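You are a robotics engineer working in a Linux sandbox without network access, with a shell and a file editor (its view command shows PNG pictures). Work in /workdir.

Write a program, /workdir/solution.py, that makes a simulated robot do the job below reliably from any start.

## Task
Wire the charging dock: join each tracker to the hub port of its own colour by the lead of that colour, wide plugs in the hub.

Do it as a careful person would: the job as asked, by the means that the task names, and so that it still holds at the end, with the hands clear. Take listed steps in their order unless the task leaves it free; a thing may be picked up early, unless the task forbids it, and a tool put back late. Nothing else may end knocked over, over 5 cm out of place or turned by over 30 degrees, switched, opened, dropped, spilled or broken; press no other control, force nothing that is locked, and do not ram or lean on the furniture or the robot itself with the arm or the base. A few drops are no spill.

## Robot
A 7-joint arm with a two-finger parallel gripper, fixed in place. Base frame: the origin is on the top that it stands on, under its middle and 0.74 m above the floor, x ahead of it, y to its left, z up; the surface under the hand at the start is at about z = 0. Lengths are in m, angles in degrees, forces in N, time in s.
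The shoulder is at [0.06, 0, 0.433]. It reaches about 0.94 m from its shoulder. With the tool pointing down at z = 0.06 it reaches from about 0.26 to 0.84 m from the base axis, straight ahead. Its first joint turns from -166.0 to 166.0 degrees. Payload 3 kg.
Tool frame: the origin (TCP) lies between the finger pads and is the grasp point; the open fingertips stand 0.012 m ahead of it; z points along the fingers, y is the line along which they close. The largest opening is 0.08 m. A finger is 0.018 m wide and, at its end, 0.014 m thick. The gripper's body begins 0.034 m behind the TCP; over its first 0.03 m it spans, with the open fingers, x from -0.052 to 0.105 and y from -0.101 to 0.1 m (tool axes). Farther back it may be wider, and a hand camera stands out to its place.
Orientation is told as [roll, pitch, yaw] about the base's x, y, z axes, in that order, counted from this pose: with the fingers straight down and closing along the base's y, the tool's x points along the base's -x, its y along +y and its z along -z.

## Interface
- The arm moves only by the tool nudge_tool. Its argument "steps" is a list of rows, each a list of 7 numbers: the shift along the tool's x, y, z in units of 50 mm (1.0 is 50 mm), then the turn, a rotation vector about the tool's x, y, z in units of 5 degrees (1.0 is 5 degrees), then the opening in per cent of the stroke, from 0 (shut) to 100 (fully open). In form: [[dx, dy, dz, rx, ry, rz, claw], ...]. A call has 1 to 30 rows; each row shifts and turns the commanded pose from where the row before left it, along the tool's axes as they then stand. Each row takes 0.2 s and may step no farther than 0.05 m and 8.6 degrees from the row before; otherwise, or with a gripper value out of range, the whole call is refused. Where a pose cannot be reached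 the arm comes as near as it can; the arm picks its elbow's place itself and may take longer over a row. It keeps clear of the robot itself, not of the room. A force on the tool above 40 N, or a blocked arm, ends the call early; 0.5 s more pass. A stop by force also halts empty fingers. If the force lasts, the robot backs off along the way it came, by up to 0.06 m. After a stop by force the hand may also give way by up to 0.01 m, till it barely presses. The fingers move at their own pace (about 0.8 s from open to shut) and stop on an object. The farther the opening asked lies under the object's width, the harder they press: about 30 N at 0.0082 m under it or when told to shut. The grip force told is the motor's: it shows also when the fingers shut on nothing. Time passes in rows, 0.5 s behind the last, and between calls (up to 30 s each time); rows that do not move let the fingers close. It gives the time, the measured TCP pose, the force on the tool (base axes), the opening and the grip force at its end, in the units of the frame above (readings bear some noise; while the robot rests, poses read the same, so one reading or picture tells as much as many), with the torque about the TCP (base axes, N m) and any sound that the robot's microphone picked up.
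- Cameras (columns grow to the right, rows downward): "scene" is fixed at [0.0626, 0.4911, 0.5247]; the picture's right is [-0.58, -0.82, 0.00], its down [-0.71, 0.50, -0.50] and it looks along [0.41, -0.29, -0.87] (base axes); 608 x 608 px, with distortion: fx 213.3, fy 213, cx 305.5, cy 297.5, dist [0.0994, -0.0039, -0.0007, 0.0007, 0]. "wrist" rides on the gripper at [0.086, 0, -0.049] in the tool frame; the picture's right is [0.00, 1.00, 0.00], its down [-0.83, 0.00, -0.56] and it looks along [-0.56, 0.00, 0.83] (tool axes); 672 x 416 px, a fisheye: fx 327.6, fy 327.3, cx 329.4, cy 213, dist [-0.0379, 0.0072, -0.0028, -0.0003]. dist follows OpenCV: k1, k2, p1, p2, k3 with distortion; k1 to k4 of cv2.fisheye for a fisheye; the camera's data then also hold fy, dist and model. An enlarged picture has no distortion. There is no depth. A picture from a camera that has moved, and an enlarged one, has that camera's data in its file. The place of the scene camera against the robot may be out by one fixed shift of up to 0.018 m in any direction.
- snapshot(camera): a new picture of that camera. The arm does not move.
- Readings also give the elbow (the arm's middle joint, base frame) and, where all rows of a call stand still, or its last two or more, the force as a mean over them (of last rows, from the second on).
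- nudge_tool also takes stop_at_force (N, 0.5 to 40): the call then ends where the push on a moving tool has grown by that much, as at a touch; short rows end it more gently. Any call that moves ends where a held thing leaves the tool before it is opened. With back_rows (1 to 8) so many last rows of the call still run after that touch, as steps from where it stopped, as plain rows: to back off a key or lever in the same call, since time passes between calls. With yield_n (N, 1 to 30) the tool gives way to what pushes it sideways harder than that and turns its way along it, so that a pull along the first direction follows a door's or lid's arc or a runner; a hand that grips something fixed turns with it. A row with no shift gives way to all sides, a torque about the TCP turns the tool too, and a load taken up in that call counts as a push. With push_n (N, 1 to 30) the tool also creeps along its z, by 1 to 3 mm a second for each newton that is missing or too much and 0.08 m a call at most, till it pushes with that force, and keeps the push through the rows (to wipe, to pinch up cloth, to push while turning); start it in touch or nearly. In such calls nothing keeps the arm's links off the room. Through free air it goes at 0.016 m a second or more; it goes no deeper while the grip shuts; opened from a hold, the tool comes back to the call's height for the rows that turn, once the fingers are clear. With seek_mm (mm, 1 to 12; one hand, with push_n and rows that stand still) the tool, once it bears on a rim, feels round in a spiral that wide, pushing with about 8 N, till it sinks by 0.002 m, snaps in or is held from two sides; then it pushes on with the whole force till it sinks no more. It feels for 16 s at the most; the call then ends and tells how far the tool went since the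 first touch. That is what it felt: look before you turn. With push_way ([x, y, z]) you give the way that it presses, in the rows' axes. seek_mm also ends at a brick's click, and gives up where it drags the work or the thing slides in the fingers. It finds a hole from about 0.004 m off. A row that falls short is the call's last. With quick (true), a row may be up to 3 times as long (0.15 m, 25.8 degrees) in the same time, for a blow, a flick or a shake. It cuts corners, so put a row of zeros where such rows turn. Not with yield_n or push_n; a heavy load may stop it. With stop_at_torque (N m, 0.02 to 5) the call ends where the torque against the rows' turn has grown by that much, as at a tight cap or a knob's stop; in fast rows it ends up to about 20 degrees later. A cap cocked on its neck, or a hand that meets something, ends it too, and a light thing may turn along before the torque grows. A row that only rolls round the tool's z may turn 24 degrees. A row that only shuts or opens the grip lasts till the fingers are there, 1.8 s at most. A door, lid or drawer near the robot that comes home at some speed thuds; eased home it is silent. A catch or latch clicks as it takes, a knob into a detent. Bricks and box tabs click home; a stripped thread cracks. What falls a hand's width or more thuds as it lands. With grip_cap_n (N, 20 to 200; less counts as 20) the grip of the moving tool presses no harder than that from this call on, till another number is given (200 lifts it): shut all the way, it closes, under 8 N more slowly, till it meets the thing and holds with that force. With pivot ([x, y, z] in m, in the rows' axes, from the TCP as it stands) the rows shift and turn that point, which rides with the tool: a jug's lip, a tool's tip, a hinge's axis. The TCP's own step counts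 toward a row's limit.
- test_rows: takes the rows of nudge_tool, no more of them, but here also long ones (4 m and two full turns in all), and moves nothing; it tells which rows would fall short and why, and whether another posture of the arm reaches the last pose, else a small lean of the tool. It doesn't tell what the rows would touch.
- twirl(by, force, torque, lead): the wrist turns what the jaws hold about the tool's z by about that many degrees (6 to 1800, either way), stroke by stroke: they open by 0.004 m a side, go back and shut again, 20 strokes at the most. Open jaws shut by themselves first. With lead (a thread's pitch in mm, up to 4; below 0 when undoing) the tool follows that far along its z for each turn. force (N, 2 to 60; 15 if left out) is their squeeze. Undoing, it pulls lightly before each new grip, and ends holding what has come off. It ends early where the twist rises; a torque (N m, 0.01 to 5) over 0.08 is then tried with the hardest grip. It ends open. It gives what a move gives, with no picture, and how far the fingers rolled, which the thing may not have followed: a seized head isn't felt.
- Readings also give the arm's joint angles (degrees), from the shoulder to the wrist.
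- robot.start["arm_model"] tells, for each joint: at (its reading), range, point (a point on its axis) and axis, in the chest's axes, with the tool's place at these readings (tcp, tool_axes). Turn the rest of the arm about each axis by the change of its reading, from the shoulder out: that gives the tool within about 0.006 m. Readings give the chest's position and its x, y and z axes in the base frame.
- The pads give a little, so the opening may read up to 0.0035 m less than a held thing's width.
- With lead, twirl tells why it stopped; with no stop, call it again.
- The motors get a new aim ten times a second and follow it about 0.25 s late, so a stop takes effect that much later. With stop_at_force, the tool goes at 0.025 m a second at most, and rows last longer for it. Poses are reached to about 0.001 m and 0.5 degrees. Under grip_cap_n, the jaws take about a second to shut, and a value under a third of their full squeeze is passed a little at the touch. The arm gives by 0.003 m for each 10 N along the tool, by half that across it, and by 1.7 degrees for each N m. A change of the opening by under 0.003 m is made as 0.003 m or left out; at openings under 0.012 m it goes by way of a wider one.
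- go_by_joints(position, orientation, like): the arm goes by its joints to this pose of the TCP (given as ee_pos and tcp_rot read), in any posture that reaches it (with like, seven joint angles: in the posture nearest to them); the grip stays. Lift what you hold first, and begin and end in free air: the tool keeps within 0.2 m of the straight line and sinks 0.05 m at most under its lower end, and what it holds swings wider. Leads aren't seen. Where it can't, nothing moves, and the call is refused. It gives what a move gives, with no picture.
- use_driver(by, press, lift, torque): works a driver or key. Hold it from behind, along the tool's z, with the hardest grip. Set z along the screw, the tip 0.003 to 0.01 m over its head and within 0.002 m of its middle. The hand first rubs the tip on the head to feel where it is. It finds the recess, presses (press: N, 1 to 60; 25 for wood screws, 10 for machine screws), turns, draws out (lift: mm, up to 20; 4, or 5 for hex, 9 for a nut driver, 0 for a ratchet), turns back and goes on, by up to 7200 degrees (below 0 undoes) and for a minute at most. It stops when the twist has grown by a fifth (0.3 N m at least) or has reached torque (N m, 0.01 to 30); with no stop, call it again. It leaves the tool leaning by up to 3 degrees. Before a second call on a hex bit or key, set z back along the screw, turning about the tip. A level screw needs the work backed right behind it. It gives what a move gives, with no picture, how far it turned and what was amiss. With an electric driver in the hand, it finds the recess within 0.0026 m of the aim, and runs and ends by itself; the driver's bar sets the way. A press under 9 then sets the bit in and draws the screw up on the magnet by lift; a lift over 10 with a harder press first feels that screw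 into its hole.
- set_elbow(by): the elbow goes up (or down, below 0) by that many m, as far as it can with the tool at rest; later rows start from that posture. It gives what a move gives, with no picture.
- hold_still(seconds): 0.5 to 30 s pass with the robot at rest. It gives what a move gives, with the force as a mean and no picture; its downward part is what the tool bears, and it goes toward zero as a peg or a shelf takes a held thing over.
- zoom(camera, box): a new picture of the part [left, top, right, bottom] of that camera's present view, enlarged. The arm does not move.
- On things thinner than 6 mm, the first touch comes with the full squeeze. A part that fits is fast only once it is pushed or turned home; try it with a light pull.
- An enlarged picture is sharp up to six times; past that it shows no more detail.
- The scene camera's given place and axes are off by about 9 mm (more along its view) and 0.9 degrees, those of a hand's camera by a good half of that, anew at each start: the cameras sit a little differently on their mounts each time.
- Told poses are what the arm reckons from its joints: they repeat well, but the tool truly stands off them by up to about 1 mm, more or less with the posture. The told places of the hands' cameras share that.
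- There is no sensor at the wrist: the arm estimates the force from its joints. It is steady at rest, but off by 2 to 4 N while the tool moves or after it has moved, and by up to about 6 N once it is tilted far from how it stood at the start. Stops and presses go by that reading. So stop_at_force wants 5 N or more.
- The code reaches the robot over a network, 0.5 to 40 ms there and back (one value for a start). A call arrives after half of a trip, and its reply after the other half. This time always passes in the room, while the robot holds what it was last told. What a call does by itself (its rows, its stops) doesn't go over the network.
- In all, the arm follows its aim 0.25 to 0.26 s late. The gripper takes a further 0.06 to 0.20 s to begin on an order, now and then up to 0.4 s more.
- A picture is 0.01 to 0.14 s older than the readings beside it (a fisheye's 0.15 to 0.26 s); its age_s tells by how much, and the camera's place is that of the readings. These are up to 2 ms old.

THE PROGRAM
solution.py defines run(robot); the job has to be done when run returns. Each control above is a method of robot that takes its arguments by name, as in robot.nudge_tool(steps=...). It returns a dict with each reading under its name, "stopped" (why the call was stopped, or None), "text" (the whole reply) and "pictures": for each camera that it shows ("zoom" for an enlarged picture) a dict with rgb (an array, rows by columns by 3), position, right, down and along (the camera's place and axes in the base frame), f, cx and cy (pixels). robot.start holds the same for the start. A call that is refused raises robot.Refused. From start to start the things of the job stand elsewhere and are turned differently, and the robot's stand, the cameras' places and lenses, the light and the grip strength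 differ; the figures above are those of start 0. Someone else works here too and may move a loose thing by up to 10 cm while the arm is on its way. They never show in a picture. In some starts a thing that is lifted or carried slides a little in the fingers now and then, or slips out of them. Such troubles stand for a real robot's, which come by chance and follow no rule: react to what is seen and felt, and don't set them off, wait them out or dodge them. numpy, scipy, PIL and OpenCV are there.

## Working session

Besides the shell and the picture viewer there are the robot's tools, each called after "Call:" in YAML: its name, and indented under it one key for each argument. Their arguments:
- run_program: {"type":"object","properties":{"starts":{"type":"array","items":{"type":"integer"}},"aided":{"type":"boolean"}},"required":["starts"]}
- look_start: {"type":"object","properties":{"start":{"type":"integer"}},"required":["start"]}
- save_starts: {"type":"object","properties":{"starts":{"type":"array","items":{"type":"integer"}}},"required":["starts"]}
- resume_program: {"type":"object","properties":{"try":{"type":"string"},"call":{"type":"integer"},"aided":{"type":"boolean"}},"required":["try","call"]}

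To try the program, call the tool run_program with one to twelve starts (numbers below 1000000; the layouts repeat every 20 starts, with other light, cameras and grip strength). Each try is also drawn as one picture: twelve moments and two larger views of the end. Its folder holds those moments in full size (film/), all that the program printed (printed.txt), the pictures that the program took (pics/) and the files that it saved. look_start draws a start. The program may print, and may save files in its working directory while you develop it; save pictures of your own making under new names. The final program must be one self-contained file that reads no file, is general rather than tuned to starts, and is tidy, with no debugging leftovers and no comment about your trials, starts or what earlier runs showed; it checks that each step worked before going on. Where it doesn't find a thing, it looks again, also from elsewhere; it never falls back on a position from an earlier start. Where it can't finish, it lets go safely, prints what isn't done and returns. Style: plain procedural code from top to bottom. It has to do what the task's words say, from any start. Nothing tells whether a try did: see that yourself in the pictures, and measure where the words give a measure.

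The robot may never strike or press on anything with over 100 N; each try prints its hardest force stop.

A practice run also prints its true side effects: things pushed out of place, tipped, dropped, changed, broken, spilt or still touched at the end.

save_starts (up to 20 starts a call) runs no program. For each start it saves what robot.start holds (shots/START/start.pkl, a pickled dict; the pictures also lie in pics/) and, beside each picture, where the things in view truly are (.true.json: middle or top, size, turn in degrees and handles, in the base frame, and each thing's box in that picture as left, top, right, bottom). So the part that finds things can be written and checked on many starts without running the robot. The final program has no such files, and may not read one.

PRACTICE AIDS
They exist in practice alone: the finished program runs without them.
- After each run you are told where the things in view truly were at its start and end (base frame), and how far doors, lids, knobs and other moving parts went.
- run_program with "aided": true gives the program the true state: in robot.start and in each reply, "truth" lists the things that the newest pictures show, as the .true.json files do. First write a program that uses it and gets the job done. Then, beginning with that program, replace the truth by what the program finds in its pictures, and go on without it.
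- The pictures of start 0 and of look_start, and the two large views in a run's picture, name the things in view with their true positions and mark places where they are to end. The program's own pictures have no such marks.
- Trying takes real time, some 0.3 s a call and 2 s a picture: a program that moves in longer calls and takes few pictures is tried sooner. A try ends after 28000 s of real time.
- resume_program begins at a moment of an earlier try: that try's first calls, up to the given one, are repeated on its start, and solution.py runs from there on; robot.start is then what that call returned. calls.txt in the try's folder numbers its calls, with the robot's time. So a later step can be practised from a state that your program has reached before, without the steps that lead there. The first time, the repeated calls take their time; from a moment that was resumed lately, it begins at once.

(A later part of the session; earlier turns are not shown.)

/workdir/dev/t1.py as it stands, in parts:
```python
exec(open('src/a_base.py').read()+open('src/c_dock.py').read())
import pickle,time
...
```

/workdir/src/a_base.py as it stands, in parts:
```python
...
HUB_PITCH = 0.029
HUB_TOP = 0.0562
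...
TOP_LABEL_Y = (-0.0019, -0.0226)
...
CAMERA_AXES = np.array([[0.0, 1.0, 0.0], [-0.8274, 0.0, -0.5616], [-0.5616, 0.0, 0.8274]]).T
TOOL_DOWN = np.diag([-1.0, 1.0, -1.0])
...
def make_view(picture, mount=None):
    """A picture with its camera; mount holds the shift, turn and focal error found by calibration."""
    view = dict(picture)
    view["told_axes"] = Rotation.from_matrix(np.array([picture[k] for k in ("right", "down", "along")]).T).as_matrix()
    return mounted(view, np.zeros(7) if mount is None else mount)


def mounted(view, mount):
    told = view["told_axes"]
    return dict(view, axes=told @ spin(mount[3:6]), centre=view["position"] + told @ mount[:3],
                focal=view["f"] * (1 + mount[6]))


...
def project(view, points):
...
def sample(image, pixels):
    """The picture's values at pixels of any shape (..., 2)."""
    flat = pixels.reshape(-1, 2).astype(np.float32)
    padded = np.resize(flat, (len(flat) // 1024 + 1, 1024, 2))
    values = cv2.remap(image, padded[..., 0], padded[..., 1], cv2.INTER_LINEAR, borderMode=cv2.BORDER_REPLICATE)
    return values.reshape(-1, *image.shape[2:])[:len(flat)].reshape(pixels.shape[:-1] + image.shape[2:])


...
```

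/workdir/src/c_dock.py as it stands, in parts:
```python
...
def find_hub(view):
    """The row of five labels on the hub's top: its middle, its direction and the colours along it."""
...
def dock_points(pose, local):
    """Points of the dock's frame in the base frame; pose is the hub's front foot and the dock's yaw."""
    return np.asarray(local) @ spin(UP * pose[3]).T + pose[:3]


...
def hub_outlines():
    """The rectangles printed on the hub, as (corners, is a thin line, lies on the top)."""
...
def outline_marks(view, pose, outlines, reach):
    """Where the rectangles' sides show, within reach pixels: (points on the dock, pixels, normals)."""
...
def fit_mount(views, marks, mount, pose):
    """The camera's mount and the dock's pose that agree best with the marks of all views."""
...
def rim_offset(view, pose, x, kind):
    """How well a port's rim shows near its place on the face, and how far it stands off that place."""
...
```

```bash
cd /workdir && cat src/c_dock.py dev/e8.py dev/harness.py
```

```text
# ---------------------------------------------------------------- the dock

def colour_patches(view):
    """Compact coloured patches, as if they lay level with the hub's top: (colour, middle, area)."""
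    patches = []
    for colour, mask in hue_masks(balanced(view["rgb"])).items():
        for outline in cv2.findContours(mask.astype(np.uint8), cv2.RETR_EXTERNAL, cv2.CHAIN_APPROX_SIMPLE)[0]:
            if cv2.contourArea(outline) < 12:
                continue
            flat = (on_level(view, outline[:, 0], HUB_TOP)[:, :2] * 1000).astype(np.float32)
            middle, sides, _ = cv2.minAreaRect(flat)
            area = cv2.contourArea(flat)
            if 13 < min(sides) and max(sides) < 52 and area > 0.6 * sides[0] * sides[1]:
                patches.append((colour, np.r_[np.array(middle) / 1000, HUB_TOP], area / 1e6))
    return patches


def find_hub(view):
    """The row of five labels on the hub's top: its middle, its direction and the colours along it."""
    patches = colour_patches(view)
    labels = [p for p in patches if 0.00022 < p[2] < 0.0008]
    best = None
    for row in itertools.product(*[[p for p in labels if p[0] == colour] for colour in HUES]):
        points = np.array([p[1] for p in row])
        if np.ptp(points, axis=0).max() > 5 * HUB_PITCH:
            continue
        along = np.linalg.svd(points - points.mean(0))[2][0]
        slots = np.round((points @ along - (points @ along).min()) / HUB_PITCH).astype(int)
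        if len(set(slots)) < 4 or slots.max() > 4:
            continue
        first = (points - np.outer(slots * HUB_PITCH, along)).mean(0)
        misfit = np.abs(points - first - np.outer(slots * HUB_PITCH, along)).max()
        free = [s for s in range(slots.max() - 4, 5) if s not in slots]
        shades = [sample(view["rgb"], project(view, first + along * s * HUB_PITCH)).min() for s in free]
        slots = np.r_[slots, free[int(np.argmax(shades))]]
        if misfit < 0.006 and (best is None or misfit < best[0]):
            best = (misfit, first + along * slots.mean() * HUB_PITCH, along, [COLOURS[i] for i in np.argsort(slots)])
    if best is None:
        return None
    _, middle, along, order = best
    # The trackers' discs stand behind the line of the labels, which tells the front from the back.
    out = np.cross(UP, along)
    behind = [(p[1] - middle) @ out for p in patches if p[2] > 0.0007 and abs((p[1] - middle) @ out) < 0.035]
    if not behind:
        return None
    if np.median(behind) > 0:
        along, order = -along, order[::-1]
    return {"middle": middle, "yaw": np.arctan2(along[1], along[0]), "order": order}


def dock_points(pose, local):
    """Points of the dock's frame in the base frame; pose is the hub's front foot and the dock's yaw."""
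    return np.asarray(local) @ spin(UP * pose[3]).T + pose[:3]


def rim_corners(x, kind):
    w, h = np.array(RIMS[kind]) / 2
    return [[x - w, 0, PORT_Z - h], [x + w, 0, PORT_Z - h], [x + w, 0, PORT_Z + h], [x - w, 0, PORT_Z + h]]


def hub_outlines():
    """The rectangles printed on the hub, as (corners, is a thin line, lies on the top)."""
    outlines = []
    for x in np.arange(-2, 3) * HUB_PITCH:
        a, b = x - LABEL_WIDTH / 2, x + LABEL_WIDTH / 2
        (y0, y1), (z0, z1) = TOP_LABEL_Y, FRONT_LABEL_Z
        outlines.append(([[a, y0, HUB_TOP], [b, y0, HUB_TOP], [b, y1, HUB_TOP], [a, y1, HUB_TOP]], False, True))
        outlines.append(([[a, 0, z0], [b, 0, z0], [b, 0, z1], [a, 0, z1]], False, False))
        outlines.append((rim_corners(x, "wide"), True, False))
    return outlines


def outline_marks(view, pose, outlines, reach):
    """Where the rectangles' sides show, within reach pixels: (points on the dock, pixels, normals)."""
    corners = np.array([o[0] for o in outlines])
    sides = np.roll(corners, -1, 1) - corners
    local = (corners[:, :, None] + sides[:, :, None] * np.array([[0.25], [0.5], [0.75]])).reshape(-1, 3)
    thin, on_top = (np.repeat([o[i] for o in outlines], 12) for i in (1, 2))
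    pixels = project(view, dock_points(pose, local))
    along = unit(project(view, dock_points(pose, local + np.repeat(sides.reshape(-1, 3), 3, 0) * 0.01)) - pixels)
    outward = pixels - project(view, dock_points(pose, np.repeat(corners.mean(1), 12, 0)))
    normals = along[:, ::-1] * [1, -1]
    half = (outward * normals).sum(1)
    normals *= np.sign(half)[:, None]
    steps = np.arange(-reach - 1, reach + 1.1, 0.25)
    probes = pixels[:, None, None] + normals[:, None, None] * steps[:, None, None] \
        + along[:, None, None] * np.arange(-2, 3)[:, None]
    shade = sample(cv2.GaussianBlur(view["rgb"].max(2).astype(np.float32), (0, 0), 0.8), probes).mean(2)
    score = np.where(thin[:, None], 4 * shade[:, 4:-4] - 2 * (shade[:, 8:] + shade[:, :-8]), shade[:, :-8] - shade[:, 8:])
    steps, peak = steps[4:-4], score.argmax(1)
    weights = np.maximum(score - 0.6 * score.max(1)[:, None], 0) * (np.abs(steps - steps[peak][:, None]) < 2)
    found = pixels + normals * ((weights * steps).sum(1) / (weights.sum(1) + 1e-9))[:, None]
    facing = unit(view["centre"] - dock_points(pose, local)) @ heading(pose[3] + np.pi / 2)
    good = (score.max(1) > 8) & (peak > 0) & (peak < len(steps) - 1) & in_picture(view, pixels, 8) \
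        & (on_top | (facing > 0.4)) & (np.abs(half) > 2)
    return local[good], found[good], normals[good]


def fit_mount(views, marks, mount, pose):
    """The camera's mount and the dock's pose that agree best with the marks of all views."""
    def misfit(x):
        parts = [((project(mounted(view, x[:7]), dock_points(x[7:], local)) - found) * normals).sum(1)
                 for view, (local, found, normals) in zip(views, marks)]
        return np.concatenate(parts + [x[:7] / 0.01])
    fit = least_squares(misfit, np.r_[mount, pose], loss="soft_l1", f_scale=0.5, x_scale=0.001, max_nfev=25)
    return fit.x[:7], fit.x[7:], np.median(np.abs(fit.fun))


def rim_offset(view, pose, x, kind):
    """How well a port's rim shows near its place on the face, and how far it stands off that place."""
    grid = np.stack(np.meshgrid(np.arange(-60, 61), np.arange(-45, 46)), -1) * 0.0002
    local = np.stack([x + grid[..., 0], 0 * grid[..., 0], PORT_Z + grid[..., 1]], -1)
    pixels = project(view, dock_points(pose, local))
    if not in_picture(view, pixels).all():
        return 0.0, np.zeros(3)
    face = sample(view["rgb"].min(2).astype(np.float32), pixels)
    w, h = np.array(RIMS[kind]) / 2
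    edge = np.maximum(np.abs(grid[..., 0]) - w, np.abs(grid[..., 1]) - h)[15:-15, 15:-15]
    score = cv2.matchTemplate(face - cv2.GaussianBlur(face, (0, 0), 8),
                              np.exp(-(edge / 0.0005) ** 2).astype(np.float32), cv2.TM_CCOEFF_NORMED)
    row, column = ndimage.center_of_mass(np.maximum(score - 0.8 * score.max(), 0) + 1e-9)
    return float(score.max()), np.array([column - 15, 0, row - 15]) * 0.0002


def disc_colours(views, pose, x):
    """How much of each colour shows on the disc of the tracker at x."""
    turn = np.linspace(0, 2 * np.pi, 60, endpoint=False)
    ring = np.concatenate([np.c_[x + r * np.cos(turn), r * np.sin(turn) - 0.030, 0 * turn + HUB_TOP]
                           for r in (0.011, 0.014, 0.017)])
    shares = np.zeros(len(COLOURS))
    for view in views:
        pixels = project(view, dock_points(pose, ring))
        seen = in_picture(view, pixels)
        masks = hue_masks(sample(view["balanced"], pixels)[None], 0.35)
        shares[:4] = np.maximum(shares[:4], [(masks[c][0] & seen).mean() for c in HUES])
    shares[4] = 0.02
    return np.sqrt(shares)


def search_hub(arm):
    """The hub as the first pictures show it, else from places round the robot."""
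    for camera in ("wrist", "scene"):
        hub = find_hub(make_view(arm["robot"].start["pictures"][camera]))
        if hub:
            return hub
    bearing = np.arctan2(arm["pos"][1], arm["pos"][0])
    for turn in (0, 0.4, -0.4, 0.8, -0.8, 1.2, -1.2):
        camera_to(arm, heading(bearing + turn) * 0.45 + UP * 0.35, heading(bearing + turn - 2.6), 34)
        hub = find_hub(look(arm)) or find_hub(look(arm, 416))
        if hub:
            return hub
    return None


def measure_dock(arm, hub):
    """Calibrate the hand's camera on the hub and find all ten ports. None where that fails."""
    yaw, order = hub["yaw"], hub["order"]
    middle = hub["middle"]
    views, marks = [], []
    for turn, tilt, slant, distance in ((-0.7, 45, 30, 0.20), (0.0, 14, -15, 0.19), (0.7, 50, 35, 0.19), (0.0, 62, 45, 0.19)):
        way = heading(yaw - np.pi / 2 + turn)
        camera_to(arm, middle + distance * (UP * np.cos(np.radians(slant)) - way * np.sin(np.radians(slant))), way, tilt)
        view = look(arm, 340, (330, 213 - 5.7 * (slant - tilt + 34)))
        seen = find_hub(view)
        if seen and seen["order"] == order:
            middle = seen["middle"]
            local = np.array([[x * HUB_PITCH, np.mean(TOP_LABEL_Y), HUB_TOP] for x in (-2, 0, 2)])
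            pose = np.r_[middle - dock_points(np.r_[0, 0, 0, seen["yaw"]], local[1]), seen["yaw"]]
            views.append(view)
            marks.append((np.repeat(local, 2, 0), np.repeat(project(view, dock_points(pose, local)), 2, 0),
                          np.tile(np.eye(2), (3, 1))))
    if len(views) < 3:
        return None
    outlines = hub_outlines()
    mount, pose, error = fit_mount(views, marks, np.zeros(7), pose)
    for reach, chosen in ((7, outlines[::3]), (5, outlines[::3]), (3, outlines), (2, outlines)):
        marks = [outline_marks(mounted(view, mount), pose, chosen, reach) for view in views]
        mount, pose, error = fit_mount(views, marks, mount, pose)
    print("calibration", np.round(mount * 1000, 2), np.round(pose * 1000, 2), round(error, 2), [len(m[0]) for m in marks])
    if error > 0.6 or sum(len(m[0]) for m in marks) < 200:
        return None
    arm["mount"] = mount
    way = heading(pose[3] - np.pi / 2)
    views = [mounted(view, mount) for view in views]
    for x in (-0.18, 0.18):
        camera_to(arm, dock_points(pose, [x, 0.14, 0.185]), way, 62)
        views.append(look(arm, 400, (330, 200)))
    for view in views:
        view["balanced"] = balanced(view["rgb"])
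    places = [side * (FIRST_TRACKER + k * TRACKER_PITCH) for side in (-1, 1) for k in range(3)]
    rims = [rim_offset(views[-1 if x > 0 else -2], pose, x, "narrow") for x in places]
    print("rims", [(round(s, 2), np.round(o * 1000, 2).tolist()) for s, o in rims])
    found = sorted(range(len(places)), key=lambda i: -rims[i][0])[:5]
    if min(rims[i][0] for i in found) < 0.4:
        return None
    shares = np.array([disc_colours(views, pose, places[i]) for i in found])
    print("discs", [places[i] for i in found], shares.round(2).tolist())
    ports = {(colour, "wide"): dock_points(pose, [(k - 2) * HUB_PITCH, 0, PORT_Z]) for k, colour in enumerate(order)}
    for row, column in zip(*linear_sum_assignment(-shares)):
        ports[COLOURS[column], "narrow"] = dock_points(pose, rims[found[row]][1] + [places[found[row]], 0, PORT_Z])
    return {"pose": pose, "way": way, "along": heading(pose[3]), "ports": ports}


def run(robot):
    arm = {"robot": robot, "mount": np.zeros(7), "opening": 0.08}
    note(arm, robot.start)
    hub = search_hub(arm); print(hub)
    dock = measure_dock(arm, hub); print(dock)
    for x in (0.17, -0.02, -0.2):
        camera_to(arm, dock_points(dock["pose"], [x, 0.11, 0.26]), dock["way"], 30)
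        look(arm, 400)
    look(arm)


import pickle as _pickle, time as _time
_inner = run
LOG = []
class _Spy:
    def __init__(s, robot):
        s._r = robot; s.start = robot.start; s.Refused = robot.Refused; s.n = 0; s.truth = {}
        s.f = open('log.pkl', 'wb'); _pickle.dump(('start', {}, robot.start), s.f); s.keep(robot.start)
    def keep(s, r):
        for t in r.get('truth', []) or []: s.truth[t['name']] = t
    def __getattr__(s, name):
        f = getattr(s._r, name)
        def call(**kw):
            r = f(**kw); s.n += 1; s.keep(r)
            q = dict(r); q['pictures'] = {c: {k: v for k, v in p.items() if k != 'rgb'} for c, p in r.get('pictures', {}).items()}
            _pickle.dump((name, kw, q), s.f); s.f.flush()
            if 'ee_pos' in r:
                print('  #%d' % s.n, r['t'], r['ee_pos'], r['tcp_rot'], 'F', r['force'], 'w', r['gripper_width'], r['grasp_force'], [round(j) for j in r['joint angles']], r.get('heard', ''), r['stopped'] or '', file=s.out)
            else: print('  #%d' % s.n, name, kw if name != 'test_rows' else r['text'], file=s.out)
            s.out.flush()
            return r
        return call
def run(robot):
    import builtins
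    spy = _Spy(robot); spy.out = open('trace.txt', 'w'); plain = builtins.print
    def both(*a, **k):
        if 'file' in k: return plain(*a, **k)
        plain(*a, file=spy.out); spy.out.flush()
    globals()['print'] = both
    t0 = _time.time()
    try: _inner(spy)
    finally: plain('real s', round(_time.time() - t0), 'cpu', round(_time.process_time(), 1))
```

```bash
cd /workdir && cat runs/010_start0/trace.txt; ls runs/010_start0/pics runs/004_start1 runs/004_start1/pics; cat runs/010_start13/trace.txt | grep -v '#'; cat dev/ba1.py
```

```text
{'middle': array([0.27611866, 0.26045395, 0.0562    ]), 'yaw': np.float64(0.013268925364870194), 'order': ['green', 'red', 'yellow', 'white', 'blue']}
  #1 2.8 [0.3555, 0.3573, 0.1336] [0.1, 45.2, 50.8] F [2.1, 1.9, 0.2] w 0.08 0.1 [51, 41, -1, 106, 0, 78, 0]  
  #2 zoom {'camera': 'wrist', 'box': [160, 0, 500, 340]}
  #3 5.0 [0.2764, 0.2838, 0.1713] [0.0, 14.1, 90.9] F [0.5, -0.1, 0.4] w 0.08 0.1 [51, 8, 3, 155, -18, 30, -20]  
  #4 zoom {'camera': 'wrist', 'box': [160, 14, 500, 354]}
  #5 7.2 [0.1916, 0.3572, 0.114] [-0.3, 50.2, 130.8] F [1.1, -0.3, -0.1] w 0.08 0.1 [77, 32, 6, 131, -43, 64, -11]  
  #6 zoom {'camera': 'wrist', 'box': [160, 0, 500, 340]}
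  #7 9.2 [0.2727, 0.3924, 0.0914] [0.1, 62.3, 91.0] F [2.7, 0.5, -0.2] w 0.08 0.1 [69, 54, 1, 96, -19, 91, -10]  
  #8 zoom {'camera': 'wrist', 'box': [160, 0, 500, 340]}
calibration [-4.66 -3.07 -0.99 -7.69 11.71 22.24  4.72] [276.88 272.2    0.34 -29.76] 0.21 [60, 57, 180]
  #9 12.0 [0.1018, 0.4138, 0.0868] [0.0, 61.9, 88.5] F [1.8, -0.5, 0.2] w 0.08 0.2 [77, 53, 9, 99, -8, 91, 3]  
  #10 zoom {'camera': 'wrist', 'box': [130, 0, 530, 400]}
  #11 15.1 [0.4605, 0.4046, 0.0866] [0.1, 61.9, 88.5] F [3.4, 0.7, 0.5] w 0.08 0.0 [60, 71, -6, 62, -24, 102, -26]  
  #12 zoom {'camera': 'wrist', 'box': [130, 0, 530, 400]}
rims [(0.29, [-2.38, 0.0, 0.77]), (0.2, [-2.8, 0.0, 0.57]), (0.39, [2.41, 0.0, -2.05]), (0.2, [-0.94, 0.0, -3.0]), (0.16, [2.67, 0.0, -3.0]), (0.24, [-2.9, 0.0, 1.41])]
None
runs/004_start1:
calls.txt
film
film.png
log.pkl
pics
printed.txt
solution.py

runs/004_start1/pics:
000_scene.json
000_scene.png
000_wrist.json
000_wrist.png
003_zoom.json
003_zoom.png
006_zoom.json
006_zoom.png
010_zoom.json
010_zoom.png
013_zoom.json
013_zoom.png
017_zoom.json
017_zoom.png
020_zoom.json
020_zoom.png
024_zoom.json
024_zoom.png
027_zoom.json
027_zoom.png
031_zoom.json
031_zoom.png
034_zoom.json
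034_zoom.png
037_zoom.json
037_zoom.png
041_zoom.json
041_zoom.png
044_zoom.json
044_zoom.png
047_zoom.json
047_zoom.png
051_zoom.json
051_zoom.png
054_zoom.json
054_zoom.png
058_wrist.json
058_wrist.png
059_zoom.json
059_zoom.png
060_scene.json
060_scene.png

runs/010_start0/pics:
000_scene.json
000_scene.png
000_wrist.json
000_wrist.png
002_zoom.json
002_zoom.png
004_zoom.json
004_zoom.png
007_zoom.json
007_zoom.png
009_zoom.json
009_zoom.png
011_zoom.json
011_zoom.png
014_zoom.json
014_zoom.png
{'middle': array([0.37606535, 0.26151411, 0.0562    ]), 'yaw': np.float64(0.020710533487357595), 'order': ['green', 'red', 'yellow', 'white', 'blue']}
calibration [  1.8   -2.06  11.76  -4.26 -15.4    4.13  11.47] [ 3.7464e+02  2.7094e+02 -1.0000e-02 -5.0000e-01] 0.21 [60, 60, 60, 180]
rims [(0.46, [-2.65, 0.0, 0.7]), (0.2, [-0.76, 0.0, 0.63]), (0.19, [-0.23, 0.0, -1.29]), (0.66, [2.94, 0.0, 0.03]), (0.24, [2.05, 0.0, 0.16]), (0.16, [-1.65, 0.0, -1.67])]
None
import sys; sys.path.insert(0,'dev')
from lib0 import *
from scipy.optimize import least_squares
from scipy.ndimage import map_coordinates, gaussian_filter
np.set_printoptions(suppress=True,linewidth=170)
L=pickle.load(open('runs/004_start1/log.pkl','rb'))
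MODE=sys.argv[1]
V=[]
for n,r,st in L:
    if n[0] in 'ht':
        p=dict(r['pictures']['zoom']); p['name']=n; p['st']=st
        p['R']=Rot.from_matrix(np.array([p['right'],p['down'],p['along']]).T).as_matrix(); p['img']=gaussian_filter(p['rgb'].astype(float),(0.8,0.8,0))
        V.append(p)
if MODE=='tool':
    for v in V:
        P,R=pose(v['st']); v['position']=P+R@np.array([0.0854,0.0002,-0.0495])
def proj(v,X,m,d=np.zeros(6)):
    R=v['R']@Rot.from_rotvec(m[3:6]+d[3:]).as_matrix(); c=v['position']+v['R']@m[:3]+d[:3]
    q=(X-c)@R
    return q[:,:2]/q[:,2:]*v['f']*(1+m[6])+[v['cx'],v['cy']]
# params: dock x,y,yaw ; pitch, lw, ty0, ty1, tz, fz0, fz1, rw, rh, rz, tw, th, tz, ty, tx*4
names='x y yaw pitch lw ty0 ty1 topz fz0 fz1 rw rh rz tw th tz ty t0 t1 t2 t3'.split()
g=np.array([0.376,0.2718,0.0,0.029,0.022,-0.003,-0.024,0.0539,0.043,0.052,0.0138,0.0062,0.034,0.0105,0.005,0.034,0,0.114,0.181,-0.114,-0.181])
def rects(g):
    G=dict(zip(names,g)); out=[]
    for i in range(5):
        u=(i-2)*G['pitch']; a,b=u-G['lw']/2,u+G['lw']/2
        out.append(('top',[[a,G['ty0'],G['topz']],[b,G['ty0'],G['topz']],[b,G['ty1'],G['topz']],[a,G['ty1'],G['topz']]]))
        out.append(('front',[[a,0,G['fz0']],[b,0,G['fz0']],[b,0,G['fz1']],[a,0,G['fz1']]]))
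        a,b=u-G['rw']/2,u+G['rw']/2; c,d=G['rz']-G['rh']/2,G['rz']+G['rh']/2
        out.append(('rim',[[a,0,c],[b,0,c],[b,0,d],[a,0,d]]))
    for i in range(4):
        u=G[f't{i}'];a,b=u-G['tw']/2,u+G['tw']/2; c,d=G['tz']-G['th']/2,G['tz']+G['th']/2;y=G['ty']
        out.append(('trim',[[a,y,c],[b,y,c],[b,y,d],[a,y,d]]))
    Rz=Rot.from_euler('z',G['yaw']).as_matrix()
    return [k for k,_ in out],np.array([r for _,r in out])@Rz.T+[G['x'],G['y'],0]
T=np.array([0.25,0.5,0.75])
def pts(g):
    k,Q=rects(g); A=Q; B=np.roll(Q,-1,1)
    X=A[:,:,None]+(B-A)[:,:,None]*T[:,None]
    D=np.broadcast_to((B-A)[:,:,None],X.shape); C=np.broadcast_to(Q.mean(1)[:,None,None],X.shape)
    return np.repeat(k,12),X.reshape(-1,3),D.reshape(-1,3),C.reshape(-1,3)
def measure(v,g,m,d,rad,kinds):
    k,X,D,C=pts(g); u=proj(v,X,m,d); t=proj(v,X+D*1e-3,m,d)-u; t/=np.linalg.norm(t,axis=1)[:,None]
    n=np.c_[t[:,1],-t[:,0]]; n*=np.sign(((u-proj(v,C,m,d))*n).sum(1))[:,None]
    half=((u-proj(v,C,m,d))*n).sum(1)
    s=np.arange(-rad-1,rad+1.01,0.25); P=u[:,None,None]+n[:,None,None]*s[None,:,None,None]+t[:,None,None]*np.arange(-2,3)[None,None,:,None]
    I=map_coordinates(v['img'].max(2),[P[...,1],P[...,0]],order=1).mean(2)
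    edge=-(I[:,8:]-I[:,:-8]); ridge=I[:,4:-4]-0.5*(I[:,8:]+I[:,:-8])
    isrim=np.char.endswith(k,'rim')
    sc=np.where(isrim[:,None],ridge*4,edge); ss=s[4:-4]
    j=sc.argmax(1); jj=np.clip(j,1,len(ss)-2); ii=np.arange(len(j))
    w=np.maximum(sc-0.6*sc.max(1)[:,None],0)*(abs(ss[None]-ss[j][:,None])<2); off=(w*ss).sum(1)/(w.sum(1)+1e-9)
    view=v['position']-X; view/=np.linalg.norm(view,axis=1)[:,None]
    ok=(sc.max(1)>8)&(j==jj)&(u.min(1)>8)&(u.max(1)<664)&((u[:,1]<500)|(abs(u[:,0]-336)<170))&np.isin(k,kinds)&((k=='top')|(view[:,1]>0.4))&(half>2)
    return np.where(ok)[0],(u+n*off[:,None])[ok],n[ok]
m=np.r_[0.0067,0.0002,-0.0061,-0.0016,-0.008,0.01,0]; d=np.zeros((len(V),6))
for it,(rad,kinds,free) in enumerate([(9,['top'],0),(7,['top'],0),(5,['top','front'],0),(4,['top','front'],0),(4,['top','front','rim'],0),(3,['top','front','rim'],0),(6,['top','front','rim','trim'],0),(5,['top','front','rim','trim'],0),(3,['top','front','rim','trim'],0),(3,['top','front','rim','trim'],0),(2,['top','front','rim','trim'],1),(2,['top','front','rim','trim'],1)]):
    M=[measure(v,g,m,d[i],rad,kinds) for i,v in enumerate(V)]; g0=g.copy()
    def res(x):
        gg=x[:21]; mm=np.r_[x[21:27],x[27]*free]; dd=x[28:].reshape(-1,6) if free else d; X=pts(gg)[1]
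        return np.concatenate([((proj(v,X[i],mm,dv)-u)*n).sum(1) for v,(i,u,n),dv in zip(V,M,dd)]+[(gg-g0)/0.003,x[27:28]*100,mm[:3]/0.01,mm[3:]/0.02,(dd/np.r_[[0.0005]*3,[0.001]*3]).ravel()])
    s=least_squares(res,np.r_[g,m,d.ravel()] if free else np.r_[g,m],loss='soft_l1',f_scale=0.5,x_scale=0.001)
    g=s.x[:21]; m=s.x[21:28].copy(); m[6]*=free
    if free: d=s.x[28:].reshape(-1,6)
    if it>=9: print(it,sum(len(a[0]) for a in M),np.median(abs(s.fun)).round(3),(m*1000).round(2),dict(zip(names,(g*1000).round(2).tolist())))
print((d*1000).round(2))
ims=[]
for i,v in enumerate(V):
    im=v['rgb'][:,:,::-1].copy()
    for q in rects(g)[1]: cv2.polylines(im,[(proj(v,q,m,d[i])*16).astype(np.int32)],True,(255,0,255),1,cv2.LINE_AA,4)
    ims.append(im[150:500])
cv2.imwrite('dev/a.png',np.vstack([np.hstack([ims[5],ims[9]]),np.hstack([ims[12],ims[15]])]))
```

```bash
cd /workdir && python3 -c "
import cv2,numpy as np
r='runs/010_start13/pics/'
import glob
f=sorted(glob.glob(r+'*zoom.png'))
im=[cv2.imread(x) for x in f]
print(f)
cv2.imwrite('dev/a.png',np.vstack([np.hstack(im[:3]),np.hstack(im[3:6])]))
"
```

```text
['runs/010_start13/pics/002_zoom.png', 'runs/010_start13/pics/004_zoom.png', 'runs/010_start13/pics/007_zoom.png', 'runs/010_start13/pics/009_zoom.png', 'runs/010_start13/pics/011_zoom.png', 'runs/010_start13/pics/014_zoom.png']
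```

View /workdir/dev/a.png

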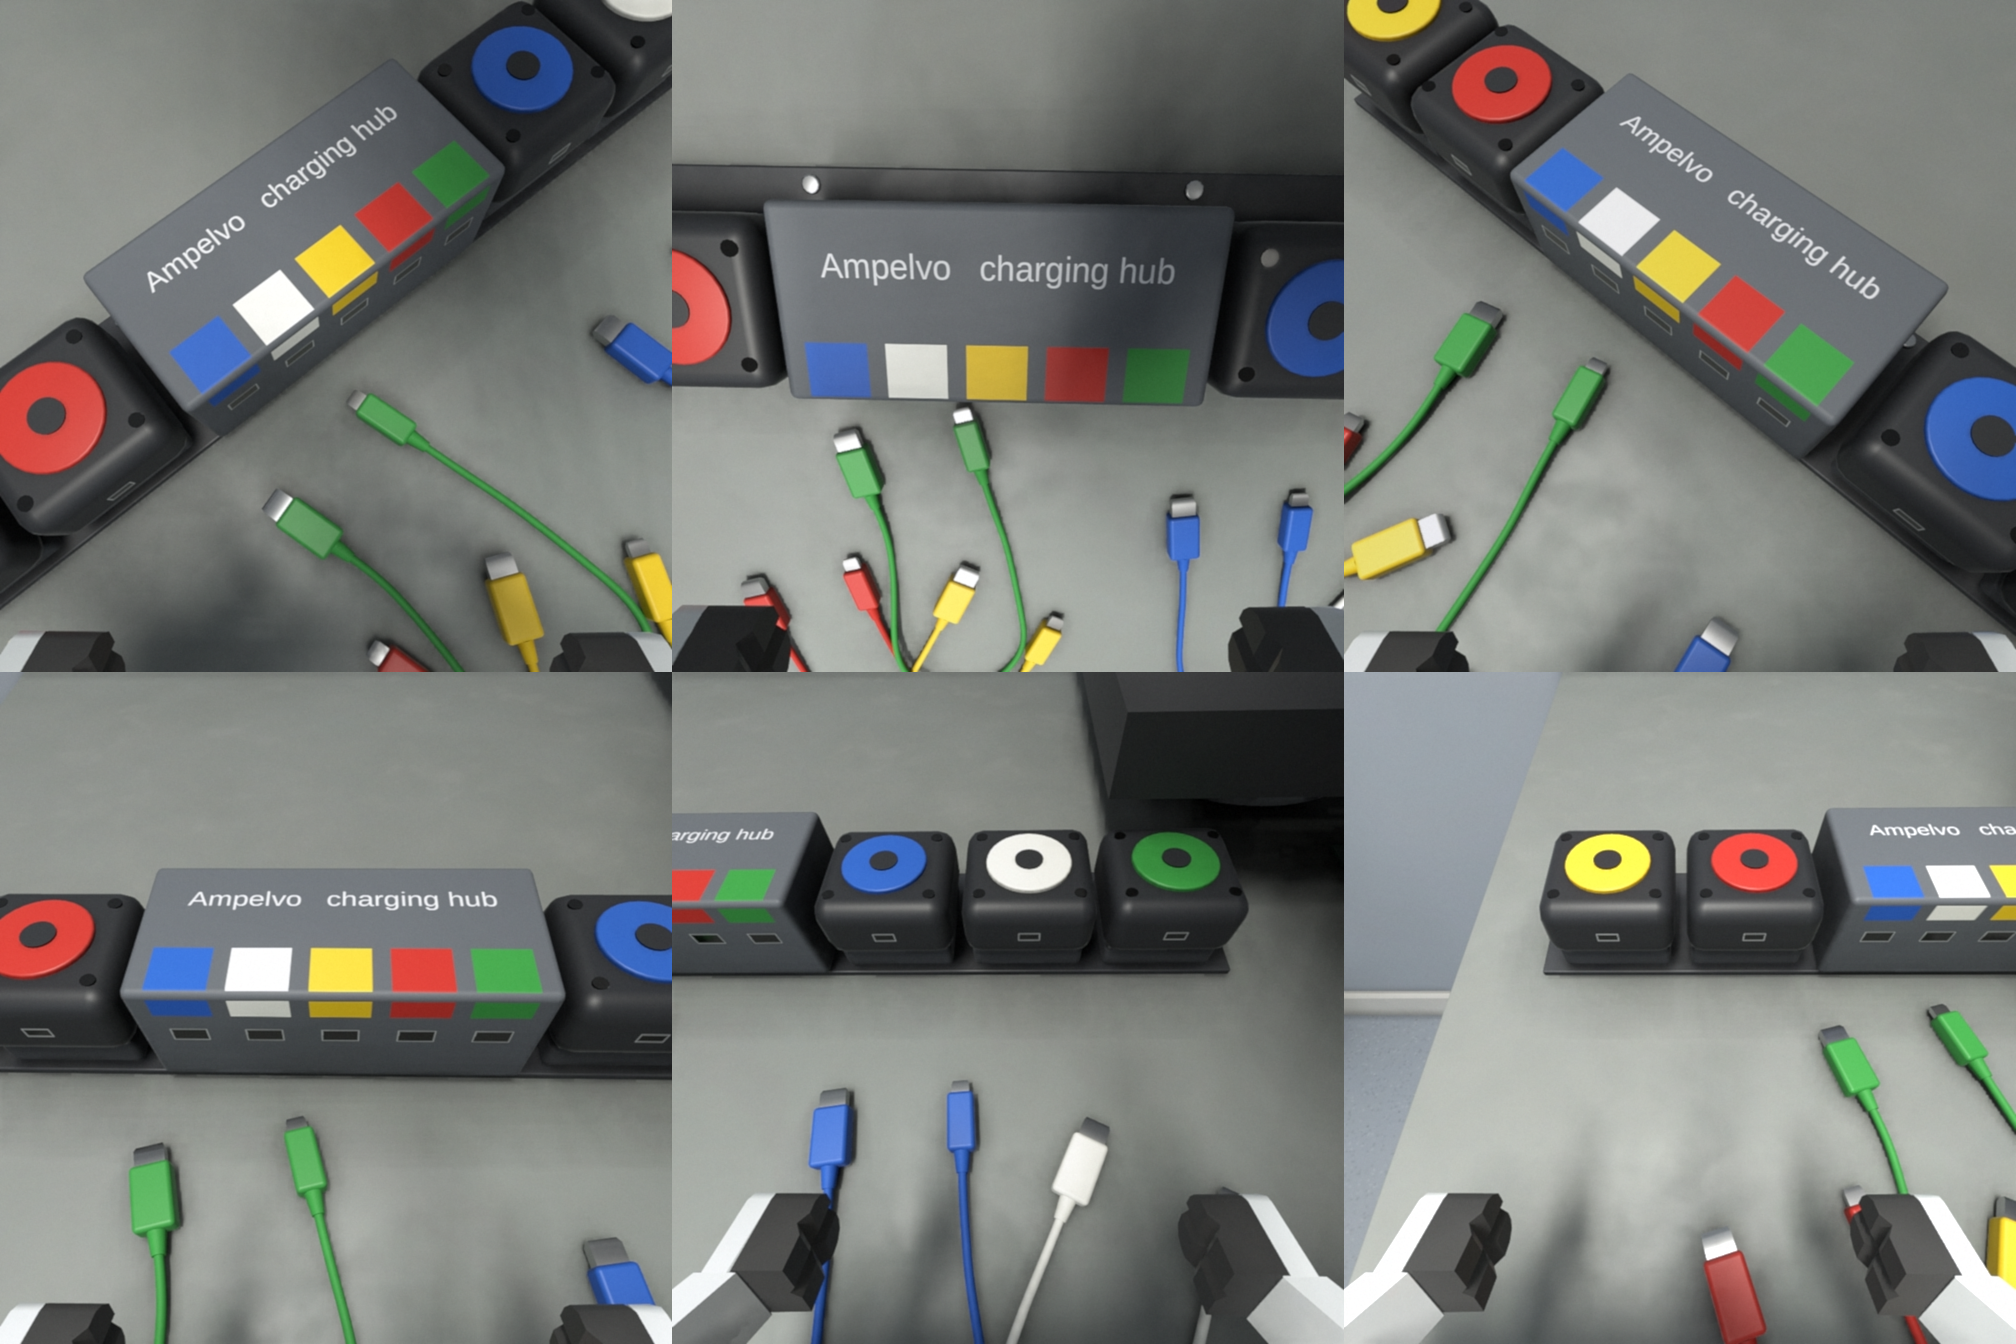

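```bash
cd /workdir && cat > dev/load.py <<'E'
import pickle, glob, cv2, numpy as np
def load(run):
    L=[]; f=open(run+'/log.pkl','rb')
    while True:
        try: L.append(pickle.load(f))
        except EOFError: break
    files=sorted(x for x in glob.glob(run+'/pics/*.png') if not x.split('/')[-1].startswith('000'))
    k=0
    for n,kw,r in L[1:]:
        for c,p in r.get('pictures',{}).items():
            if k<len(files): p['file']=files[k]
            k+=1
    return L
def pics(L):
    out=[]
    for n,kw,r in L[1:]:
        for c,p in r.get('pictures',{}).items():
            if 'file' in p: out.append(p)
    return out
def rgb(p):
    return dict(p,rgb=cv2.imread(p['file'])[:,:,::-1].copy())
def src(*names):
    return ''.join(open('src/'+n).read() for n in names)
E
cat > dev/t2.py <<'E'
import sys; sys.path.insert(0,'dev')
from load import *
exec(src('a_base.py','b_arm.py','c_dock.py'))
np.set_printoptions(suppress=True,linewidth=170)
outs=[]
for s in (13,0,8,9,18,5):
    P=[rgb(p) for p in pics(load(f'runs/010_start{s}'))]
    allv=[make_view(p) for p in P]
    views=[];marks=[]
    for view in allv[:4]:
        seen=find_hub(view)
        if seen:
            local = np.array([[x * HUB_PITCH, np.mean(TOP_LABEL_Y), HUB_TOP] for x in (-2, 0, 2)])
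            pose = np.r_[seen['middle'] - dock_points(np.r_[0, 0, 0, seen["yaw"]], local[1]), seen["yaw"]]
            views.append(view)
            marks.append((np.repeat(local, 2, 0), np.repeat(project(view, dock_points(pose, local)), 2, 0),np.tile(np.eye(2), (3, 1))))
    outlines=hub_outlines()
    mount, pose, error = fit_mount(views, marks, np.zeros(7), pose)
    print(s,len(views),np.round(mount * 1000, 2), np.round(pose * 1000, 2), round(error, 2))
    views=allv
    for reach, chosen in ((12, outlines[::3]),(12, outlines[::3]),(7, outlines[::3]), (5, outlines[::3]), (3, outlines), (2, outlines)):
        marks = [outline_marks(mounted(view, mount), pose, chosen, reach) for view in views]
        mount, pose, error = fit_mount(views, marks, mount, pose)
    print("  ", np.round(mount * 1000, 2), np.round(pose * 1000, 2), round(error, 2), [len(m[0]) for m in marks])
    row=[]
    for v,xs in ((allv[4],np.arange(-0.29,-0.04,0.00025)),(allv[5],np.arange(0.04,0.29,0.00025))):
        X,Z=np.meshgrid(xs,np.arange(0.056,0.02,-0.00025))
        im=sample(v['rgb'],project(mounted(v,mount),dock_points(pose,np.stack([X,0*X,Z],-1))))
        row.append(im[:,:1000])
        print('   ',[(x,round(sc,2),(o*1000).round(2).tolist()) for x in ((-0.251,-0.184,-0.117) if xs[0]<0 else (0.117,0.184)) for sc,o in [rim_offset(mounted(v,mount),pose,x,'narrow')]])
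    outs.append(np.hstack(row))
cv2.imwrite('dev/a.png',np.vstack(outs)[:,:,::-1])
E
python3 dev/t2.py
```

```text
13 4 [ 0.01  2.07 -7.98 -1.78 -0.15 -2.65  0.77] [373.07 271.07   7.17   6.87] 0.32
   [  2.57  -2.38  11.21  -5.91 -19.01   1.73  12.63] [374.6  270.87   0.15   1.79] 0.24 [60, 60, 60, 180, 61, 88]
    [(-0.251, 0.21, [-1.4, 0.0, 0.14]), (-0.184, 0.4, [-2.38, 0.0, 0.05]), (-0.117, 0.82, [-1.12, 0.0, 0.17])]
    [(0.117, 0.82, [0.84, 0.0, 0.28]), (0.184, 0.44, [2.44, 0.0, 0.41])]
0 3 [-2.38 -1.87 -0.54 -0.89  1.08 16.74 -0.27] [276.67 271.93   0.76 -25.19] 0.09
   [-0.45 -1.49 -0.24  8.46  1.04 -6.47 16.26] [275.3  271.16  -0.3   -0.4 ] 0.5 [60, 54, 57, 135, 75, 66]
    [(-0.251, 0.29, [-2.8, 0.0, 0.61]), (-0.184, 0.52, [-2.53, 0.0, 0.42]), (-0.117, 0.85, [-0.19, 0.0, 0.25])]
    [(0.117, 0.84, [0.23, 0.0, -0.29]), (0.184, 0.47, [2.47, 0.0, -0.53])]
8 4 [ -1.91  -5.87   1.98  -0.02   1.32 -21.28  -0.36] [274.87 221.77  -1.09   8.98] 0.42
   [ -1.69  -1.54  -4.86  12.98  -0.18 -13.45   9.95] [275.18 222.67   0.66  -3.53] 0.35 [56, 60, 47, 130, 76, 76]
    [(-0.251, 0.21, [-0.96, 0.0, 0.35]), (-0.184, 0.43, [-2.3, 0.0, 0.12]), (-0.117, 0.85, [-1.22, 0.0, -0.05])]
    [(0.117, 0.84, [0.43, 0.0, -0.25]), (0.184, 0.44, [2.43, 0.0, -0.45])]
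9 4 [ 3.93 -1.75 -1.21  2.18 -4.29 -9.06  1.63] [273.51 221.02   1.41   0.02] 0.17
   [ 3.78 -3.4   4.32 -3.66 -2.34 -9.69 -6.64] [273.71 221.14   0.1    3.26] 0.34 [60, 60, 60, 63, 180, 64, 75]
    [(-0.251, 0.0, [0.0, 0.0, 0.0]), (-0.184, 0.0, [0.0, 0.0, 0.0]), (-0.117, 0.84, [-0.93, 0.0, 0.14])]
    [(0.117, 0.0, [0.0, 0.0, 0.0]), (0.184, 0.0, [0.0, 0.0, 0.0])]
18 4 [-0.4   1.81 -3.41 -0.97 -0.42  0.79  0.53] [373.81 270.55   3.03   5.32] 0.28
   [ 0.38  0.53  3.25 -3.7  -5.95  4.32 19.02] [374.86 271.44   0.18   1.89] 0.32 [60, 59, 36, 173, 64, 99]
    [(-0.251, 0.2, [-1.48, 0.0, -0.63]), (-0.184, 0.4, [-2.47, 0.0, -0.43]), (-0.117, 0.84, [-1.21, 0.0, -0.39])]
    [(0.117, 0.86, [-0.14, 0.0, -0.28]), (0.184, 0.44, [2.49, 0.0, -0.53])]
5 4 [-0.17 -0.46 -1.75 -4.92 -2.99  5.26  0.39] [374.46 271.28   1.19  -6.33] 0.15
   [  2.75  -2.01   3.52 -12.35 -15.87  -3.41 -18.56] [374.51 271.32   0.33   1.83] 0.48 [60, 60, 60, 60, 180, 72, 97]
    [(-0.251, 0.0, [0.0, 0.0, 0.0]), (-0.184, 0.0, [0.0, 0.0, 0.0]), (-0.117, 0.84, [-0.04, 0.0, 0.7])]
    [(0.117, 0.0, [0.0, 0.0, 0.0]), (0.184, 0.0, [0.0, 0.0, 0.0])]
```

View /workdir/dev/a.png

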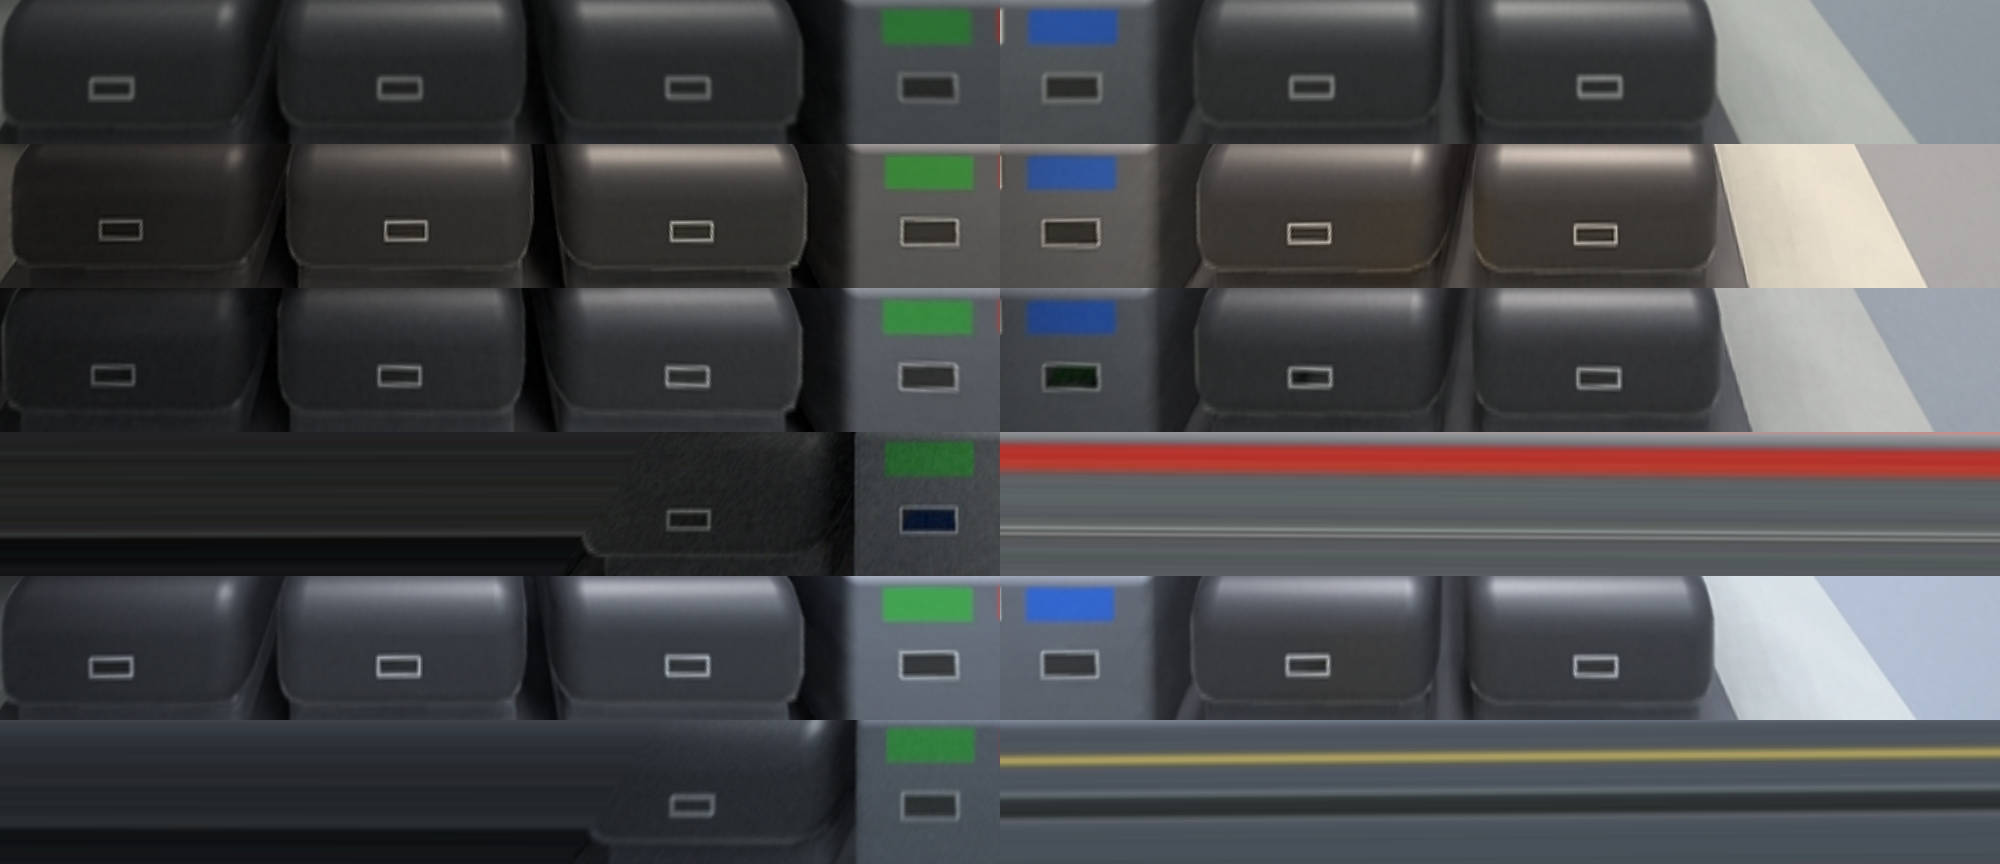

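```bash
cd /workdir && cat > dev/t3.py <<'E'
import sys; sys.path.insert(0,'dev')
from load import *
exec(src('a_base.py','b_arm.py','c_dock.py'))
np.set_printoptions(suppress=True,linewidth=170,precision=4)
for s in (13,0):
    L=load(f'runs/010_start{s}')
    print({k:v for k,v in L[0][2]['pictures']['wrist'].items() if k!='rgb'})
    for n,kw,r in L:
        if 'ee_pos' in r and n!='zoom':
            pos=np.array(r['ee_pos']); R=Rotation.from_euler("xyz", r["tcp_rot"], degrees=True).as_matrix() @ TOOL_DOWN
        for c,p in r.get('pictures',{}).items():
            if c=='scene': continue
            A=np.array([p['right'],p['down'],p['along']]).T
            print(kw, R.T@(p['position']-pos), np.degrees(Rotation.from_matrix(CAMERA_AXES.T@R.T@A).as_rotvec()), p['f'],p['cx'],p['cy'], list(r.keys()) if n=='zoom' and kw['box'][1]==14 else '')
print(r['text'])
E
python3 dev/t3.py
```

```text
{'position': array([0.1255, 0.3331, 0.3789]), 'right': array([-0.0001,  1.    ,  0.    ]), 'down': array([0.8272, 0.0001, 0.5621]), 'along': array([ 0.5621, -0.    , -0.8272]), 'f': 327.6, 'cx': 329.4, 'cy': 213.0, 'fy': 327.3, 'dist': array([-0.0379,  0.0072, -0.0028, -0.0003]), 'model': 'fisheye', 'age_s': 0.165}
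{} [ 0.0862 -0.0007 -0.0496] [-0.0301  0.0016 -0.0052] 327.6 329.4 213.0 
{'camera': 'wrist', 'box': [160, 0, 500, 340]} [ 0.0868  0.0001 -0.0486] [ 0.0086 -0.0184  0.0118] 470.0 334.4 437.9 
{'camera': 'wrist', 'box': [160, 14, 500, 354]} [ 0.0866  0.     -0.0493] [-0.0721  0.0266  0.013 ] 484.7 334.2 406.1 ['stopped', 'text', '1.48 times; it has an f, cx and cy of its own', 'truth', 'pictures']
{'camera': 'wrist', 'box': [160, 0, 500, 340]} [ 0.0867  0.0003 -0.0493] [-0.0293  0.0323 -0.0476] 470.0 334.4 437.9 
{'camera': 'wrist', 'box': [160, 0, 500, 340]} [ 0.0868  0.0003 -0.0487] [ 0.0021 -0.0012 -0.0784] 470.0 334.4 437.9 
{'camera': 'wrist', 'box': [130, 0, 530, 400]} [ 0.0869  0.0002 -0.0486] [-0.0074  0.0496 -0.0011] 375.1 334.3 366.9 
{'camera': 'wrist', 'box': [130, 0, 530, 400]} [ 0.0868  0.0002 -0.0489] [-0.0361  0.0226 -0.0406] 375.1 334.3 366.9 
{'position': array([0.1851, 0.3636, 0.3601]), 'right': array([ 0.002 ,  1.    , -0.0004]), 'down': array([ 0.8278, -0.0014,  0.561 ]), 'along': array([ 0.561 , -0.0014, -0.8278]), 'f': 327.6, 'cx': 329.4, 'cy': 213.0, 'fy': 327.3, 'dist': array([-0.0379,  0.0072, -0.0028, -0.0003]), 'model': 'fisheye', 'age_s': 0.262}
{} [ 0.0854  0.0001 -0.0493] [-0.0587  0.0571  0.0545] 327.6 329.4 213.0 
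{'camera': 'wrist', 'box': [160, 0, 500, 340]} [ 0.0861 -0.0003 -0.0496] [-0.1275  0.0815  0.0975] 470.0 334.4 437.9 
{'camera': 'wrist', 'box': [160, 14, 500, 354]} [ 0.0862 -0.0004 -0.0495] [-0.1133 -0.0139  0.0225] 484.7 334.2 406.1 ['stopped', 'text', '1.48 times; it has an f, cx and cy of its own', 'truth', 'pictures']
{'camera': 'wrist', 'box': [160, 0, 500, 340]} [ 0.0864 -0.0005 -0.0489] [-0.0948  0.0141  0.1176] 470.0 334.4 437.9 
{'camera': 'wrist', 'box': [160, 0, 500, 340]} [ 0.0863 -0.0005 -0.0495] [-0.0886  0.0408  0.0857] 470.0 334.4 437.9 
{'camera': 'wrist', 'box': [130, 0, 530, 400]} [ 0.0862 -0.0007 -0.0493] [-0.0758  0.1015  0.1066] 375.1 334.3 366.9 
{'camera': 'wrist', 'box': [130, 0, 530, 400]} [ 0.0865 -0.0006 -0.049 ] [-0.0897  0.0351  0.0434] 375.1 334.3 366.9 
1.14 times; it has an f, cx and cy of its own
```

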